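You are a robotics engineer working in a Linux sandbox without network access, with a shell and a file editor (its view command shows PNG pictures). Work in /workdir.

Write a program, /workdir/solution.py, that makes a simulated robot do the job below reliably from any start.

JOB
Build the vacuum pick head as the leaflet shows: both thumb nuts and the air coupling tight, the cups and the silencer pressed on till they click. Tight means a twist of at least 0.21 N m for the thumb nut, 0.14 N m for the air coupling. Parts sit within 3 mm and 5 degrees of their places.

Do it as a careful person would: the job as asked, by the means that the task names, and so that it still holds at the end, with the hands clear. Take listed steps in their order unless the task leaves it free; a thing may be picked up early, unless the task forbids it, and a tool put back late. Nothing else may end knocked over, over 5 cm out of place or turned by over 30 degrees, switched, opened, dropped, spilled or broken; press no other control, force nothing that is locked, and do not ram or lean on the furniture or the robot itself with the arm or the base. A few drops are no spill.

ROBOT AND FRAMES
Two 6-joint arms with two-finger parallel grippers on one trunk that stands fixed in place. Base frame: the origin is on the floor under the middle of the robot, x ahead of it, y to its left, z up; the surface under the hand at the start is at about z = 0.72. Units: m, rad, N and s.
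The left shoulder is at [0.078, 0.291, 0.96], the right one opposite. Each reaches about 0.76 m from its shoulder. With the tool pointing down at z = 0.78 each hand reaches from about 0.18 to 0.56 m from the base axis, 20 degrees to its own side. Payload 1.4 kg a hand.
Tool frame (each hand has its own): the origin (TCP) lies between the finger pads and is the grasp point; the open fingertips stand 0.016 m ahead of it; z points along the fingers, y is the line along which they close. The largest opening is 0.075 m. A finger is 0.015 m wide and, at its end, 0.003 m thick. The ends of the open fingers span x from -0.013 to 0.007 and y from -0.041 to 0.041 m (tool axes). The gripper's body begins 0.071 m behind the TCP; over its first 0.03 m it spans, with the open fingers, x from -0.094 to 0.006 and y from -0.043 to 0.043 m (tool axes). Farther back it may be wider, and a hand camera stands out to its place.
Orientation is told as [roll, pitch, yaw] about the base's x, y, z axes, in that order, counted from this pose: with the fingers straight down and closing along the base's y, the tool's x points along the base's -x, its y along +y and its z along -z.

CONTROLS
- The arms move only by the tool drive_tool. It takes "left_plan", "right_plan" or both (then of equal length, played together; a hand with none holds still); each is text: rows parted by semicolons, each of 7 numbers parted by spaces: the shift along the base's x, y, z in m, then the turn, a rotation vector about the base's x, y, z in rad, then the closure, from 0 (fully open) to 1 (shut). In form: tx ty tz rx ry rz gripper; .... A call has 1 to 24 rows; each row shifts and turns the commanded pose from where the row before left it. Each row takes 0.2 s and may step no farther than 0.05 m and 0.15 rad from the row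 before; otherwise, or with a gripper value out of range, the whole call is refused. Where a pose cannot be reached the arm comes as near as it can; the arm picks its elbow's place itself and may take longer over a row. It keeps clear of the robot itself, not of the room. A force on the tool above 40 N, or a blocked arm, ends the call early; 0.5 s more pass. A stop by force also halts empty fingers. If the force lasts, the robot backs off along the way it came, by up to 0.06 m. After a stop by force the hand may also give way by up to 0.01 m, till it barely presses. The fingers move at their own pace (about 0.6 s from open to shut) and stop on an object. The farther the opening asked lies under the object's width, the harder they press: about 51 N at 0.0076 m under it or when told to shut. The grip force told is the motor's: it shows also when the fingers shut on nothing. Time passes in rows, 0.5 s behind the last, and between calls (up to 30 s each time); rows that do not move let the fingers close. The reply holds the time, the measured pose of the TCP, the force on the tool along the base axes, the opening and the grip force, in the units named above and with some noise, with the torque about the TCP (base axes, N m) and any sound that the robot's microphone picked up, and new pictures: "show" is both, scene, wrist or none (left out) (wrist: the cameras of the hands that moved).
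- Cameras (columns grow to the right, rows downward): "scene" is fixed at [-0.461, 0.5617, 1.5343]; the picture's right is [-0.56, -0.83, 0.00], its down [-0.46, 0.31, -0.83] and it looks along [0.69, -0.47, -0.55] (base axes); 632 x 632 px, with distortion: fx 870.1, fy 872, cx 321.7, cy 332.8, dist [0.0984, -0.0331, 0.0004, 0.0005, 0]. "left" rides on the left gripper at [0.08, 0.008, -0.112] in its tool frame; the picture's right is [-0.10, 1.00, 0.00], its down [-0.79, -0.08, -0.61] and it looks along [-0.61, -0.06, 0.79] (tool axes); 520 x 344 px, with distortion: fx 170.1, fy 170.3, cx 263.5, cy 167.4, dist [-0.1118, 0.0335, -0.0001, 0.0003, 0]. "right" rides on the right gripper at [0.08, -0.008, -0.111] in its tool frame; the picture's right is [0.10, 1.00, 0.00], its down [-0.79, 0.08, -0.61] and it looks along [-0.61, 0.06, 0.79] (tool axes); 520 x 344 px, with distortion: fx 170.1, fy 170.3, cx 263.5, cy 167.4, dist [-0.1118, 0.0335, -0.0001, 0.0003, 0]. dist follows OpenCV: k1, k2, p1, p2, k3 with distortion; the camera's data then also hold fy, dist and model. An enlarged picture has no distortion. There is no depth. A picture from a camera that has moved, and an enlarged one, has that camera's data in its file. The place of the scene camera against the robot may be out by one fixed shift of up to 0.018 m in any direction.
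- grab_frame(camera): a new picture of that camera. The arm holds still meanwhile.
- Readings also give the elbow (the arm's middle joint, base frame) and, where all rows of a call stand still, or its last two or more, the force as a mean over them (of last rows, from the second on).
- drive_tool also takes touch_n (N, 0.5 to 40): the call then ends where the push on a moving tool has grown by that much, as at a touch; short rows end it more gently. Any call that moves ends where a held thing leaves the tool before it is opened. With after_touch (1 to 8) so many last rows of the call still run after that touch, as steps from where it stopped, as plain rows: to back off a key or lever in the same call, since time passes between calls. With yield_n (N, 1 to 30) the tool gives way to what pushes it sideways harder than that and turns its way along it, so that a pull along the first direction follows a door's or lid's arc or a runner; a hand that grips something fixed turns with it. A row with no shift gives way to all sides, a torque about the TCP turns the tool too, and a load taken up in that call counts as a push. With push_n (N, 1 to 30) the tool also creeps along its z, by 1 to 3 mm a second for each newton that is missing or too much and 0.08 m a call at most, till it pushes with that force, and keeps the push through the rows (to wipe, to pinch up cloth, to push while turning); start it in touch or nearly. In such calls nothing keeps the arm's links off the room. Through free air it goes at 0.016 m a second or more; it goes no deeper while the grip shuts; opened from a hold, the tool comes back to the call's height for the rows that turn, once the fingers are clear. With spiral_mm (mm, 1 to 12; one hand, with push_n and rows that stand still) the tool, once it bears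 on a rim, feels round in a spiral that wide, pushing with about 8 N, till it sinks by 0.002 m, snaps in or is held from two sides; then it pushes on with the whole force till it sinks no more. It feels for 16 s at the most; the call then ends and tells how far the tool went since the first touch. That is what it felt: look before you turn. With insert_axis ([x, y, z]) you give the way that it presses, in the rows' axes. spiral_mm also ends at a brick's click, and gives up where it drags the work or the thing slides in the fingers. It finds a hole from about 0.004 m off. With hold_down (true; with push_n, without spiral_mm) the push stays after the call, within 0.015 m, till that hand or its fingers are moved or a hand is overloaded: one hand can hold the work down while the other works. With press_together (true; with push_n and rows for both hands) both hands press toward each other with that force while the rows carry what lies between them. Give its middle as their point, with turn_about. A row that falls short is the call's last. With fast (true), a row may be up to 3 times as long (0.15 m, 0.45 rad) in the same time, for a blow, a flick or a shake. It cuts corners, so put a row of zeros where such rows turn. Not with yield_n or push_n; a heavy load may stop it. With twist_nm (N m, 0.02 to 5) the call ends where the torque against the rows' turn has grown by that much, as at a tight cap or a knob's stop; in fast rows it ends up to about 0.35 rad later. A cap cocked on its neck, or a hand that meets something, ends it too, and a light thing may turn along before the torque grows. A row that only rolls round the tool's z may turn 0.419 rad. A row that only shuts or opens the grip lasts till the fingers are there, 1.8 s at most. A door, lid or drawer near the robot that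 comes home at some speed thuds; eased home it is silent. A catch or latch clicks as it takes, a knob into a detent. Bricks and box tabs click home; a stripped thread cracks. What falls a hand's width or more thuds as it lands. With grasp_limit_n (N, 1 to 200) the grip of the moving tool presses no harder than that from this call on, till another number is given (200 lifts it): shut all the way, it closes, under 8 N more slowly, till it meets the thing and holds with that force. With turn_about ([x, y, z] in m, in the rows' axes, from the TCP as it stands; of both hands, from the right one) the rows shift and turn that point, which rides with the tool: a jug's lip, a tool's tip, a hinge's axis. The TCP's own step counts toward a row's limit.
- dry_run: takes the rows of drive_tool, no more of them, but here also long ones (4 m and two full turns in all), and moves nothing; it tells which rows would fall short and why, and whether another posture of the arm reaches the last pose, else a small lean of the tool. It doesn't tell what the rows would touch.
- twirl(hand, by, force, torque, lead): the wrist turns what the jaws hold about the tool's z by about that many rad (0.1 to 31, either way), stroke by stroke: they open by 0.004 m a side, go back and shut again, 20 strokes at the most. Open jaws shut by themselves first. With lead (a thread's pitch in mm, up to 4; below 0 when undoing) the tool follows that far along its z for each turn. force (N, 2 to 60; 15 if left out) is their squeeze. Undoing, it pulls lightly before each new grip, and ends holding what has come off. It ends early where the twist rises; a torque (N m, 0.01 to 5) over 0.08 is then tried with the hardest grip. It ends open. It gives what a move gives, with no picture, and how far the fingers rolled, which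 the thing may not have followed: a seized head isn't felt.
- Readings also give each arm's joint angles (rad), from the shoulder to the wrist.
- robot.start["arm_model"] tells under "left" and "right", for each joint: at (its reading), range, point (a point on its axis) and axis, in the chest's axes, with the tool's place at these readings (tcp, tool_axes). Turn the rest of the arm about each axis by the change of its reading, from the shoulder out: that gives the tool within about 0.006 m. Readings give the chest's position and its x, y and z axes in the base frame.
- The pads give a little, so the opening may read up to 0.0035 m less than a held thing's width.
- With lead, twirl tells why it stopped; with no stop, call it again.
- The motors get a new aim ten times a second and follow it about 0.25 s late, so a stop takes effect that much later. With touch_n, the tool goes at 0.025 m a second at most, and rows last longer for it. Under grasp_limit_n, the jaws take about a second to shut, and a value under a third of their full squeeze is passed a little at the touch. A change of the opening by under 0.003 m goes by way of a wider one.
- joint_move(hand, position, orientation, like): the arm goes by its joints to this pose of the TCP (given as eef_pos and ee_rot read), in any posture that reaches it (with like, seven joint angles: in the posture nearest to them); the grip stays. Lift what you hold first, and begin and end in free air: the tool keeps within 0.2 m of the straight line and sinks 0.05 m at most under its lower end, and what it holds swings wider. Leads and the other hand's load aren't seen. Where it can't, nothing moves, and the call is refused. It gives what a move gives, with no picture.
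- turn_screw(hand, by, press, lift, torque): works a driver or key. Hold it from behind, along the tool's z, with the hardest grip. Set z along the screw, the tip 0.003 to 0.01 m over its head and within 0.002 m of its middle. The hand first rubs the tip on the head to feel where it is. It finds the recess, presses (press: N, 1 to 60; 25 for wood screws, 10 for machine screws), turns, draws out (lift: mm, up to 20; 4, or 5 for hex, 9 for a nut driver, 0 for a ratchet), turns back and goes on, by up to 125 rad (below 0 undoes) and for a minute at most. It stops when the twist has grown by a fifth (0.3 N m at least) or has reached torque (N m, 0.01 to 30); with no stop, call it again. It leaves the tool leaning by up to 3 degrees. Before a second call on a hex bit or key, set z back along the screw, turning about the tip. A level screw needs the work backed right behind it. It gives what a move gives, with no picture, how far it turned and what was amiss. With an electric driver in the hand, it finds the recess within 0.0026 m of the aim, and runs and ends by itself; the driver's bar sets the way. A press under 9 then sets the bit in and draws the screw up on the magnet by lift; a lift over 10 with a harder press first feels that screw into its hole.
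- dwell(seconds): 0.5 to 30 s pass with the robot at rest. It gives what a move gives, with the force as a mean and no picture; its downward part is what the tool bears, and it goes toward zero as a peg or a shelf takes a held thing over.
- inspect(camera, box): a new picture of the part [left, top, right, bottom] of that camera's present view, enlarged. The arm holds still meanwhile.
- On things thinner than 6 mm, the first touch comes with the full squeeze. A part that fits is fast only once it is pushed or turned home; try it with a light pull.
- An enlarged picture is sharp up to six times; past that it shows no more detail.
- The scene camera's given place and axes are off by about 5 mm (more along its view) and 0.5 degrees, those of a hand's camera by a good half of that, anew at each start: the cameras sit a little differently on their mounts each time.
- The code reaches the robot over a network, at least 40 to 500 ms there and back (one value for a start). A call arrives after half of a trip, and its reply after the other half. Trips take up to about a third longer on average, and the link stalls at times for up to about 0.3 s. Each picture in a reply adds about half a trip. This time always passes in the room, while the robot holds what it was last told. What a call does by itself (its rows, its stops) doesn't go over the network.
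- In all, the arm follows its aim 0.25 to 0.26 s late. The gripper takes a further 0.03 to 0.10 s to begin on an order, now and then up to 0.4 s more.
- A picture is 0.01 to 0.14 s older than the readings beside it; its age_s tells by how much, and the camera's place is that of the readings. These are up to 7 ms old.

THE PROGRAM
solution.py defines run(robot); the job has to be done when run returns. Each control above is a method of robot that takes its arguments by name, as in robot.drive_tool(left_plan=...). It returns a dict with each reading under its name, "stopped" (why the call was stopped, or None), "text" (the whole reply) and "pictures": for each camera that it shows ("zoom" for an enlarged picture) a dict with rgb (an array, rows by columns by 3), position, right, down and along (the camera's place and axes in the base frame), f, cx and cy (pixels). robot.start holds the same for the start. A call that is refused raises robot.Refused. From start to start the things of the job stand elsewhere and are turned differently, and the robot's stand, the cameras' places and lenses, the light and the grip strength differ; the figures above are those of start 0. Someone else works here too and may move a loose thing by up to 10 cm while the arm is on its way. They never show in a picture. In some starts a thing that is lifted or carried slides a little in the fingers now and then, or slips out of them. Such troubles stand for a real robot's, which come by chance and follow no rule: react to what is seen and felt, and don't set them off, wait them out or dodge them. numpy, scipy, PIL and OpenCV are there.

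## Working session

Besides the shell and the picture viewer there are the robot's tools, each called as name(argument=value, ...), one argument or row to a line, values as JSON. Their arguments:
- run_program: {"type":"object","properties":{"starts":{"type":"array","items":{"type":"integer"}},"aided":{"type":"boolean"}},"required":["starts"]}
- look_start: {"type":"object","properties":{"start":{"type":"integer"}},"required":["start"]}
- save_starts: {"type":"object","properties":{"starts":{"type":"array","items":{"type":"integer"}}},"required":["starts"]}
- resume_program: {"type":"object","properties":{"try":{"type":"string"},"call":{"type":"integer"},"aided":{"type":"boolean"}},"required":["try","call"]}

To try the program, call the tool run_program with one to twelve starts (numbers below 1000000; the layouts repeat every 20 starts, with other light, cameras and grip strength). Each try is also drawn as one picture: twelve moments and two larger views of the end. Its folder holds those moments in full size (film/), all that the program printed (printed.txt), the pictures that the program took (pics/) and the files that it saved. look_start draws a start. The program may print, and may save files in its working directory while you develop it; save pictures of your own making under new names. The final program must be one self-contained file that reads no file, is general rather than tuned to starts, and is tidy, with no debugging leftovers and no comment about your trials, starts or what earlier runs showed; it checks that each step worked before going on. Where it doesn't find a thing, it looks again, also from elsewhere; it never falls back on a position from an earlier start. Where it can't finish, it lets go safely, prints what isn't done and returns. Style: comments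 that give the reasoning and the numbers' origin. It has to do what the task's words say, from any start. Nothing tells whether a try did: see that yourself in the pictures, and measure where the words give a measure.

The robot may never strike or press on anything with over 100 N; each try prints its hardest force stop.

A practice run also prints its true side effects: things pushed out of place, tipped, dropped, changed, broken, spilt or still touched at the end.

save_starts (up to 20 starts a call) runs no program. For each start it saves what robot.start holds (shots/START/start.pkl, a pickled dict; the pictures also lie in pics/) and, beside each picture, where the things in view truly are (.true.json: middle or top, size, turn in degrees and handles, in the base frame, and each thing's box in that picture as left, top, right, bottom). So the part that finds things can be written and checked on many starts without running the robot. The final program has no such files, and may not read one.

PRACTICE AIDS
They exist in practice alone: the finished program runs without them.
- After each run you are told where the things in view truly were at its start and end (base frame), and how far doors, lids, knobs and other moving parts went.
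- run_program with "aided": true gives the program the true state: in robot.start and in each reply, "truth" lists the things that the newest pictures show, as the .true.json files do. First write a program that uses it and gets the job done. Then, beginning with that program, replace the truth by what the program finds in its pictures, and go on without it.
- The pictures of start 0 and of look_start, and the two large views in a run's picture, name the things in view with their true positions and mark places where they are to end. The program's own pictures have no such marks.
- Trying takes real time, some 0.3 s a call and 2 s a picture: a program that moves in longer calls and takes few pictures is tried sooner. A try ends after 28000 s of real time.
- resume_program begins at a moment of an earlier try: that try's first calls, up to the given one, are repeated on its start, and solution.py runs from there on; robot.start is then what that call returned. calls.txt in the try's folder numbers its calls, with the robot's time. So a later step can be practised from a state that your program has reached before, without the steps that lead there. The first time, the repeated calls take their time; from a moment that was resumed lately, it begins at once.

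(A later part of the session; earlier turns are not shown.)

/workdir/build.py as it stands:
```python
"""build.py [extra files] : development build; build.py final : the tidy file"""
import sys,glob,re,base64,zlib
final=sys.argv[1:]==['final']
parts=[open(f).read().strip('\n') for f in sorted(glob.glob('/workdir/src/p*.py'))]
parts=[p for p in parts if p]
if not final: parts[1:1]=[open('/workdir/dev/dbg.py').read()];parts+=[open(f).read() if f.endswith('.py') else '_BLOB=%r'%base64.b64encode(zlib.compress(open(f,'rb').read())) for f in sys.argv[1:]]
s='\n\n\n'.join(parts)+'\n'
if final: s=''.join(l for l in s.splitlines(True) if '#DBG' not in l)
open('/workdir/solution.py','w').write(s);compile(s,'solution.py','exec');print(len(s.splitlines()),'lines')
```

View /workdir/view/o.jpg

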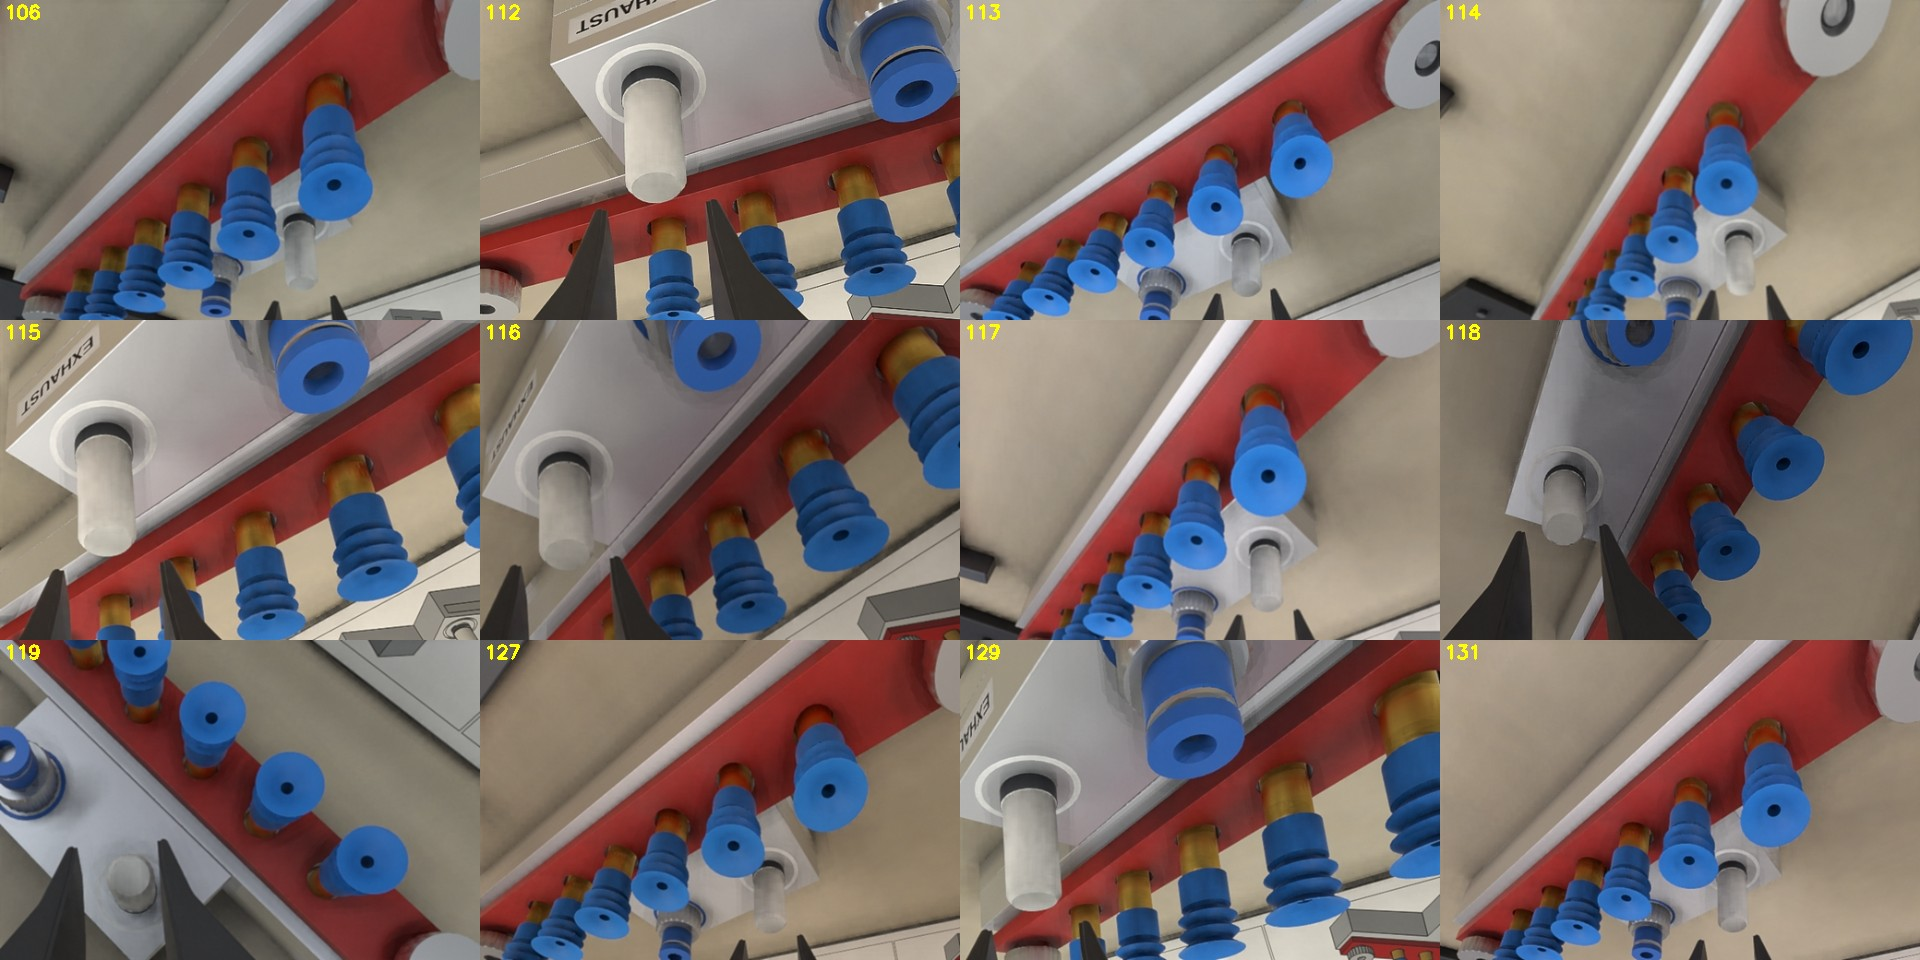

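```bash
cd /workdir && python3 build.py final && python3 dev/unused.py; cp solution.py dev/solution_v44_final.py; wc solution.py; sed -n 1,520p solution.py
```

```text
2331 lines
never read: {'__str__': 1504, '_': 191}
never set: ['trouble', 'trouble']
longest [130, 130, 132, 132, 132, 133, 133, 134]
  2331  15251 121135 solution.py
"""Builds the vacuum pick head in the leaflet's order: six stems, the keeper plate, two thumb nuts,
six cups, the air coupling and the silencer.

The holes forgive about a millimetre, but the soft arms lie centimetres from where their motors read.
So the hand cameras measure everything. Each fits the edges of a part's model to an enlarged picture,
and a Kalman filter learns from the pictures of the manifold how the joints are off. A part is seen
before it is taken, in the fingers, and again in its place; the last millimetre is found by feel.
After any trouble the bench is surveyed anew, and what has fallen is picked up and stood upright.

Lengths are in metres and angles in radians, unless a table or a comment says otherwise.
"""

import itertools
import math
from collections import Counter
from contextlib import suppress
from typing import NamedTuple

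import cv2
import numpy as np
from scipy.ndimage import map_coordinates
from scipy.spatial.transform import Rotation

MM = 0.001
DEG = math.pi / 180
UP = np.array([0.0, 0.0, 1.0])
DOWN = np.diag([-1.0, 1.0, -1.0])  # the tool's axes at roll = pitch = yaw = 0
inv = np.linalg.inv
norm = np.linalg.norm


# ---------------------------------------------------------------- poses (4 x 4 matrices)

def turn(vector):
    """Rotation matrix of a rotation vector."""
    return cv2.Rodrigues(np.asarray(vector, float))[0]


def turn_of(matrix):
    """Rotation vector of a rotation matrix."""
    return Rotation.from_matrix(matrix).as_rotvec()


def squared(axes):
    """The rotation matrix nearest to axes that were told with few digits."""
    return Rotation.from_matrix(axes).as_matrix()


def pose(place=(0, 0, 0), axes=None):
    result = np.eye(4)
    result[:3, 3] = place
    if axes is not None:
        result[:3, :3] = axes
    return result


def flat_pose(x, y, z, yaw):
    return pose((x, y, z), turn(UP * yaw))


def axis_pose(place, axis):
    """A frame whose z lies along the axis."""
    across = np.cross(UP, axis)
    return pose(place, turn(unit(across) * math.atan2(norm(across), axis[2])))


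def nudge(frame, step):
    """The frame after a step (shift, turn) along and about its own axes."""
    return frame @ pose(step[:3], turn(step[3:]))


def step_between(first, second):
    """The step for which nudge(first, step) is second."""
    change = inv(first) @ second
    return np.r_[change[:3, 3], turn_of(change[:3, :3])]


def gap(first, second):
    """The shift and turn from one pose to another, in the base's axes."""
    return np.r_[second[:3, 3] - first[:3, 3], turn_of(second[:3, :3] @ first[:3, :3].T)]


def shifted(frame, shift):
    """The frame moved along the base's axes."""
    return pose(frame[:3, 3] + shift, frame[:3, :3])


def carry(frame, points):
    return np.asarray(points) @ frame[:3, :3].T + frame[:3, 3]


def unit(vectors):
    return vectors / np.maximum(norm(vectors, axis=-1, keepdims=True), 1e-12)


def wrap(angle):
    return (angle + math.pi) % (2 * math.pi) - math.pi


def heading(vector):
    return math.atan2(vector[1], vector[0])


def toward(yaw):
    return np.array([math.cos(yaw), math.sin(yaw), 0.0])


def leaning(yaw, lean):
    """Axes with a level y, leant so that their lower end points toward yaw."""
    return turn(UP * yaw) @ turn((0, -lean, 0))


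def tilt_of(axes):
    """The lean of such axes."""
    return math.atan2(axes[2, 0], axes[2, 2])


def tool_axes(yaw, lean):
    return leaning(yaw, lean) @ DOWN


def spread(shift, angle):
    """Covariance of a step, from standard deviations in mm and degrees (one or three each)."""
    return np.diag(np.r_[np.ones(3) * shift * MM, np.ones(3) * angle * DEG] ** 2)


def spread_about(frame, pivot, shift, angle):
    """The same for a frame that is in doubt along and about the axes of another frame."""
    local = inv(frame) @ pivot
    axes, place = local[:3, :3], local[:3, 3]
    effect = np.block([[axes, np.cross(place, axes.T).T], [np.zeros((3, 3)), axes]])
    return effect @ spread(shift, angle) @ effect.T


# ---------------------------------------------------------------- the arms

TABLE = 0.72  # the frame that all estimates share is tied to the table at this height
JOINTS = [0, 1, 3, 4, 5, 6]  # the third of the seven readings belongs to no real joint
FULL_OPENING = 75 * MM
WRIST, WRIST_RADIUS = np.array([-44, 0, -166]) * MM, 45 * MM  # its middle in the tool's frame, and the room it takes
TRAVEL_HEIGHT = 0.875  # a held stem then passes 2 cm over the finished head

# How the true joints differ from the motors' readings, fitted to pictures of the manifold.
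SAG = np.array([0, -2.6, 0.1, -6.5, -7.4, 0]) * DEG  # per metre of the hand's lever about the joint
HAND_WEIGHT_AT = np.array([-44, 0, -130]) * MM
BACKLASH = np.array([2.3, 0, 0, 0, 1.4, 0.65]) * 1e-3  # rad to either side
BACKLASH_TRAVEL = 0.003  # rad that the motor goes from the middle of the play to its end
STIFFNESS = np.array([80, 80, 80, 10, 10, 10])  # N m per rad that a command leads its joint


class Trouble(Exception):
    """A step that could not be done."""


class Missing(Trouble):
    """A thing is not where it was thought to be."""


class Linkage:
    """Kinematics of one arm, as its motors read it."""

    def __init__(self, start, side):
        model = start["arm_model"][side]
        chest = np.array(start["chest position"])
        self.zero = np.array(model["at"])[JOINTS]
        self.points = np.array(model["point"])[JOINTS] + chest
        self.axes = unit(np.array(model["axis"])[JOINTS])
        self.low, self.high = np.array(model["range"])[JOINTS].T
        self.tool = pose(chest + model["tcp"], squared(np.transpose(model["tool_axes"])))
        self.foot = self.points[0]
        self.mirror = -np.sign(self.axes[0, 2])  # the right arm counts its swivels the other way

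    def forward(self, joints):
        """The tool's pose, and the Jacobian of its shift and turn in base axes."""
        frame = np.eye(4)
        axes, points = np.empty((6, 3)), np.empty((6, 3))
        for i, angle in enumerate(joints - self.zero):
            axes[i], points[i] = frame[:3, :3] @ self.axes[i], carry(frame, self.points[i])
            spin = turn(self.axes[i] * angle)
            frame = frame @ pose(self.points[i] - spin @ self.points[i], spin)
        frame = frame @ self.tool
        return frame, np.vstack([np.cross(axes, frame[:3, 3] - points).T, axes.T])

    def inverse(self, target, joints=None):
        """The joint angles for a pose with the elbow up, or None if it is out of reach."""
        if joints is None:
            bearing = heading(target[:3, 3] - 0.2 * target[:3, 2] - self.foot)
            roll = wrap(heading(target[:3, 1]) - 90 * DEG - bearing)
            joints = np.array([-self.mirror * bearing, 0.7, 1.4, 0.8, 1.57, self.mirror * roll])
        joints = joints.copy()
        for _ in range(20):
            frame, jacobian = self.forward(joints)
            miss = gap(frame, target)
            if np.abs(miss).max() < 1e-6:
                return joints
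            change = jacobian.T @ np.linalg.solve(jacobian @ jacobian.T + 1e-6 * np.eye(6), miss)
            joints += change * min(1, 0.4 / np.abs(change).max())
            joints[2] = max(joints[2], 0.3)  # the elbow is straight at 0.24 rad
        return None

    def slack(self, joints):
        """How far (rad) the posture is from a joint's stop or from a stretched elbow."""
        return min((joints - self.low).min(), (self.high - joints).min(), (joints[2] - 0.45) / 2)


class Belief:
    """A Kalman filter over what is unknown about both arms and the manifold's place.

    Each arm has 15 numbers: six joint offsets, the shift of its foot, and a small rest of the
    tool's pose that is forgotten as the arm moves. The last three are the manifold's x, y and yaw.
    """

    ARM = np.r_[np.array([1.5, 0.4, 0.6, 2, 3.5, 3]) * DEG, np.array([8, 4, 3]) * MM, [0.5 * MM] * 3, [0.15 * DEG] * 3]
    MANIFOLD = slice(30, 33)

    def __init__(self):
        self.mean = np.zeros(33)
        self.mean[[1, 16]] = -1.1 * DEG  # the shoulder always hangs that much beside its reading
        self.cov = np.diag(np.r_[self.ARM, self.ARM, 1, 1, 1] ** 2)

    def fade(self, part, keep, deviations):
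        """Keeps that share of some numbers and makes up the rest with fresh doubt."""
        self.mean[part] *= keep
        self.cov[part] *= keep
        self.cov[:, part] *= keep
        self.cov[part, part] += np.diag(np.square(deviations)) * (1 - keep ** 2)

    def update(self, effect, expected, step, information):
        """Takes in a fitted pose: effect maps the state to it, expected was its covariance before."""
        shared = self.cov @ effect.T
        self.mean += shared @ np.linalg.solve(expected, step)
        self.cov -= shared @ information @ np.linalg.solve(np.eye(6) + expected @ information, shared.T)
        self.cov = (self.cov + self.cov.T) / 2

    @property
    def manifold(self):
        x, y, yaw = self.mean[self.MANIFOLD]
        return flat_pose(x, y, TABLE + MANIFOLD_HEIGHT, yaw)

    def place_manifold(self, frame, shift, angle):
        """Starts afresh on the manifold's place, with that doubt in mm and degrees."""
        self.fade(self.MANIFOLD, 0, [shift * MM, shift * MM, angle * DEG])
        self.mean[self.MANIFOLD] = frame[0, 3], frame[1, 3], heading(frame[:3, 0])

    def jostle_manifold(self, shift, angle):
        """Adds to the doubt about the manifold's place, as it lies loose and has been worked on."""
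        self.cov[self.MANIFOLD, self.MANIFOLD] += np.diag([shift * MM, shift * MM, angle * DEG]) ** 2


class Arm:
    """Moves one hand by its true pose, which is the reading corrected by the belief."""

    def __init__(self, robot, side, belief):
        self.robot, self.side, self.belief = robot, side, belief
        self.sign = 1 if side == "left" else -1
        self.part = slice(0, 15) if side == "left" else slice(15, 30)
        self.linkage = Linkage(robot.start, side)
        self.joints = np.array(robot.start[side + "_joint angles"])[JOINTS]
        self.play = np.zeros(6)  # where each joint is in its backlash, -1 to 1
        self.lead = np.zeros(6)  # by how much the command leads each joint
        self.told_opening = FULL_OPENING
        self.settled = True
        self.heard = ""
        self.read(robot.start)
        self.command = self.joints.copy()

    def read(self, reply):
        value = lambda name: reply[f"{self.side}_{name}"]
        told = pose(value("eef_pos"), Rotation.from_euler("xyz", value("ee_rot")).as_matrix() @ DOWN)
        # The pose is told with more digits than the joint angles.
        rounded = np.array(value("joint angles"))[JOINTS]
        joints = self.linkage.inverse(told, rounded)
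        joints = rounded if joints is None else joints
        moved = joints - self.joints
        self.joints = joints
        self.play = np.clip(self.play + moved / BACKLASH_TRAVEL, -1, 1)
        self.opening = value("gripper_width")
        self.twist = value("moment")[2]
        self.heard += str(reply.get("heard", ""))
        way = np.abs(moved).sum()
        first = self.part.start
        self.belief.fade(slice(first + 9, first + 15), math.exp(-way / 0.6), Belief.ARM[9:])
        self.belief.fade(slice(first, first + 6), 1 - 1e-4 * min(way, 1), Belief.ARM[:6])

    def true_pose(self, joints, errors=None, play=0):
        errors = self.belief.mean[self.part] if errors is None else errors
        frame, jacobian = self.linkage.forward(joints)
        lever = jacobian[2] + np.cross(jacobian[3:].T, frame[:3, :3] @ HAND_WEIGHT_AT)[:, 2]
        frame = self.linkage.forward(joints + errors[:6] + SAG * lever - BACKLASH * play)[0]
        return nudge(shifted(frame, errors[6:9]), errors[9:])

    @property
    def pose(self):
        return self.true_pose(self.joints, play=self.play)

    def joints_for(self, target, guess=None, play=0):
        """The readings at which the tool truly has this pose, or None."""
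        joints = self.linkage.inverse(target, guess) if guess is None else guess
        for _ in range(3):
            if joints is None:
                return None
            joints = self.linkage.inverse(self.linkage.forward(joints)[0] @ inv(self.true_pose(joints, play=play)) @ target, joints)
        return joints

    def slack_at(self, target):
        # The wrist lies 0.17 m behind the tool's origin; a quick test spares most hopeless searches.
        joints = None if self.distance(carry(target, -0.17 * UP)) > 0.54 else self.joints_for(target)
        return -math.inf if joints is None else self.linkage.slack(joints)

    def reach(self, target, guess=None, play=0):
        joints = self.joints_for(target, guess, play)
        if joints is None or self.linkage.slack(joints) < -0.08:
            raise Trouble(f"the {self.side} hand cannot reach {target[:3, 3].round(3)}")
        return joints

    def nearby(self, target):
        """The readings for a pose so near that the backlash stays as it is."""
        return self.reach(target, self.joints, self.play)

    def wrist(self, target):
        """The middle of the wrist and of the motor that stands out from it, with the tool at this pose."""
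        middle = carry(target, WRIST)
        outward = unit(np.cross(target[:3, 2], np.cross(UP, toward(self.bearing(middle)))))
        return middle + np.array([[0], [35], [70]]) * MM * outward

    def bearing(self, point):
        return heading(point - self.linkage.foot)

    def distance(self, points):
        return norm((points - self.linkage.foot)[..., :2], axis=-1)

    def call(self, name, **arguments):
        reply = getattr(self.robot, name)(**arguments)
        return reply

    def drive(self, path, opening=None, still=0, **options):
        """Commands the joints through the postures, and then stands for so many rows.

        Returns whether a limit on the twist among the options has ended the move.
        """
        corners = [self.command] + list(path)
        path = corners[:1] + [joints for a, b in zip(corners, corners[1:]) for joints in self.between(a, b, 0.048)]
        path += corners[-1:] * still
        self.told_opening = self.told_opening if opening is None else opening
        frames = [self.linkage.forward(joints)[0] for joints in path]
        rows = [" ".join(f"{v:.6f}" for v in (*gap(a, b), 1 - self.told_opening / FULL_OPENING))
                for a, b in zip(frames, frames[1:])]
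        for first in range(0, len(rows), 24):  # the most rows that a call takes
            reply = self.call("drive_tool", **{self.side + "_plan": ";".join(rows[first:first + 24])}, **options)
            self.command, self.settled = path[:first + 25][-1], False
            self.read(reply)
            if reply["stopped"] or "out of reach" in reply["text"]:
                self.command = self.joints.copy()  # the robot goes on from where it has got to
                if "twist_nm" in options and any(word in str(reply["stopped"]) for word in ("twist", "torque")):
                    return True
                if reply["stopped"] or first + 24 < len(rows):
                    raise Trouble(f"the {self.side} hand was stopped: {reply['stopped'] or 'out of reach'}")
        return False

    def between(self, first, last, stride):
        """Postures from one to another whose rows keep within the stride and the limit on turns.

        A nearly straight elbow has to move far for a short step, and shakes the arm unless it goes slowly.
        """
        count = 1 + int(5 * abs(last[2] - first[2]) / max(min(first[2], last[2]), 0.3))
        while True:
            path = np.linspace(first, last, count + 1)
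            frames = [self.linkage.forward(joints)[0] for joints in path]
            steps = np.array([gap(a, b) for a, b in zip(frames, frames[1:])])
            excess = max(norm(steps[:, :3], axis=1).max() / stride, norm(steps[:, 3:], axis=1).max() / 0.135)
            if excess <= 1:
                return list(path[1:])
            count = max(count + 1, int(count * excess))

    def route(self, targets, stride):
        """Postures along straight lines through true poses; the joints share out the turning."""
        path, joints, place = [], self.joints, self.pose[:3, 3]
        for target in targets:
            leg = self.between(joints, self.reach(target), stride)
            for count, posture in enumerate(leg, 1):
                frame = self.true_pose(posture)
                frame[:3, 3] = place + (target[:3, 3] - place) * count / len(leg)
                straight = self.joints_for(frame, posture)
                if straight is not None and self.linkage.slack(straight) > 0:
                    posture = straight
                path += self.between(joints, posture, stride * 1.1)
                joints = posture
            place = target[:3, 3]
        return path

    def move(self, *targets, stride=0.04, **options):
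        """Goes through the poses; the arm comes to rest some millimetres off the last."""
        path = np.array(self.route(targets, stride))
        path += (self.command - self.joints) * np.linspace(1, 0, len(path) + 1)[1:, None]
        self.drive(path, **options)
        self.lead = 0.7 * (self.command - self.joints)

    def correct(self, target, stride=0.01, **options):
        """A short step to the pose, with the command leading by what the joints have trailed so far.

        Every move ends with a fresh scatter of about 0.6 mm, so the lead is a running mean.
        """
        self.drive(self.between(self.command, self.nearby(target) + self.lead, stride), **options)
        self.lead += 0.45 * (self.command - self.joints - self.lead)

    def line_up(self, target, tolerance, **options):
        """Corrects until the tool is that near to the vertical through the pose, four times at most."""
        for _ in range(4):
            self.correct(target, **options)
            if norm(gap(self.pose, target)[:2]) < tolerance:
                return

    def effort(self, force, point):
        """The lead of the joints' commands with which the hand presses down on a point with that force."""
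        jacobian = self.linkage.forward(self.joints)[1]
        return -force * jacobian.T @ np.r_[UP, np.cross(point - self.pose[:3, 3], UP)] / STIFFNESS

    def relax(self, force=0):
        """Takes the command back to where the arm is, so that it presses down with only that force."""
        self.lead = np.zeros(6)
        self.drive(self.between(self.command, self.joints + self.effort(force, self.pose[:3, 3]), 0.025))

    def grip(self, opening, **options):
        self.drive([], opening=opening, still=2, **options)

    def eased(self, target, slack=0.03):
        """The pose, leant outward as far as it takes to reach it with that slack."""
        across = np.cross(toward(self.bearing(target[:3, 3])), UP)
        for lean in np.arange(0, 40, 3) * DEG:
            leant = pose(target[:3, 3], turn(across * lean) @ target[:3, :3])
            if self.slack_at(leant) > slack:
                return leant
        return target

    def travel(self, target, **options):
        """Goes up, across and down to a pose."""
        height = max(TRAVEL_HEIGHT, target[2, 3])
        corners = [self.eased(shifted(end, UP * (min(height, end[2, 3] + 0.13) - end[2, 3])))
                   for end in (self.pose, target) if end[2, 3] < height - 0.01]
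        self.move(*corners, target, **options)

    def park(self):
        """Gets out of the other arm's way, high over the near corner of the table."""
        home = pose((0.22, 0.4 * self.sign, 0.95), DOWN)
        if norm(gap(self.pose, home)[:3]) > 0.05:
            self.travel(home)

    def settle(self):
        """Lets the arm come to rest, so that the readings fit the next picture. Stretched out, it swings longer."""
        for _ in range(4):
            if not self.settled:
                before = self.pose
                self.read(self.call("dwell", seconds=0.5))
                self.settled = norm(gap(before, self.pose)[:3]) < 2 * MM


# ---------------------------------------------------------------- pictures and edge fitting

# Colours are divided by the table's, which takes out the light and the camera's cast. Each
# channel below is then zero on the table and high on one kind of thing.
LIGHT, METAL, BRASS, RED, BLUE = range(5)
DARK, BARE, EDGY = LIGHT, 5, 6  # with the channels' names, these number the colours that a pixel can have
CHANNELS = np.array([[1 / 3, 1 / 3, 1 / 3], [-1, 0, 1], [0, 1, -1], [1, -4 / 3, 1 / 3], [-4 / 3, 0, 1]], np.float32)


def camera_pose(picture):
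    return pose(picture["position"], squared(np.c_[picture["right"], picture["down"], picture["along"]]))


def wide_pixels(picture, points):
    """Where points of the camera's frame show in its wide view, which is distorted."""
    rays = points[:, :2] / np.maximum(points[:, 2:], 0.02)
    spot = np.minimum((rays ** 2).sum(axis=1, keepdims=True), 3)
    first, second = picture["dist"][:2]
    return rays * (1 + first * spot + second * spot ** 2) * picture["f"] + (picture["cx"], picture["cy"])


def table_tint(picture):
    """The table's colour in a wide view of the middle of the bench.

    Of all that is not dark, paper and metal are colder than the table, and only a few parts warmer.
    """
    points = np.mgrid[0.36:0.58:0.005, -0.35:0.35:0.005, TABLE:TABLE + 1].reshape(3, -1).T
    pixels = wide_pixels(picture, carry(inv(camera_pose(picture)), points)).astype(int)
    columns, rows = pixels[((pixels >= 0) & (pixels < picture["rgb"].shape[1::-1])).all(axis=1)].T
    colours = picture["rgb"][rows, columns] + 1.0
    light = colours.mean(axis=1)
    hues = colours / light[:, None]
    bright, warmth = light > 0.6 * np.percentile(light, 75), hues[:, 0] - hues[:, 2]
    bare = bright & (np.abs(warmth - np.percentile(warmth[bright], 65)) < 0.05)
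    return np.median(hues[bare], axis=0) * np.median(light[bare])


class Shot:
    """An enlarged picture. Its mask and its obstacles hide the things that are looked for."""

    def __init__(self, picture, tint, camera):
        self.rgb, self.camera = picture["rgb"], camera
        self.focal, self.centre = picture["f"], np.array([picture["cx"], picture["cy"]])
        image = self.rgb.astype(np.float32) / np.float32(tint)
        self.channels = np.moveaxis(cv2.GaussianBlur(image, (0, 0), 0.7) @ CHANNELS.T, 2, 0)
        self.mask = np.zeros(self.rgb.shape[:2], np.uint8)
        self.obstacles = []

    def pixels(self, points):
        """Where points of the camera's frame show."""
        return points[..., :2] / np.maximum(points[..., 2:], 0.01) * self.focal + self.centre

    def cover(self, mask, points, margin=3):
        """Marks the convex hull of points of the camera's frame."""
        points = points[points[:, 2] > 0.02]
        if len(points) > 2:
            hull = cv2.convexHull(self.pixels(points).round().astype(np.int32))
            cv2.fillConvexPoly(mask, hull, 1)
            cv2.polylines(mask, [hull], True, 1, 2 * margin)

    def hide(self, points, margin=3):
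        """Masks the convex hull of points of the room."""
        self.cover(self.mask, carry(inv(self.camera), points), margin)
```

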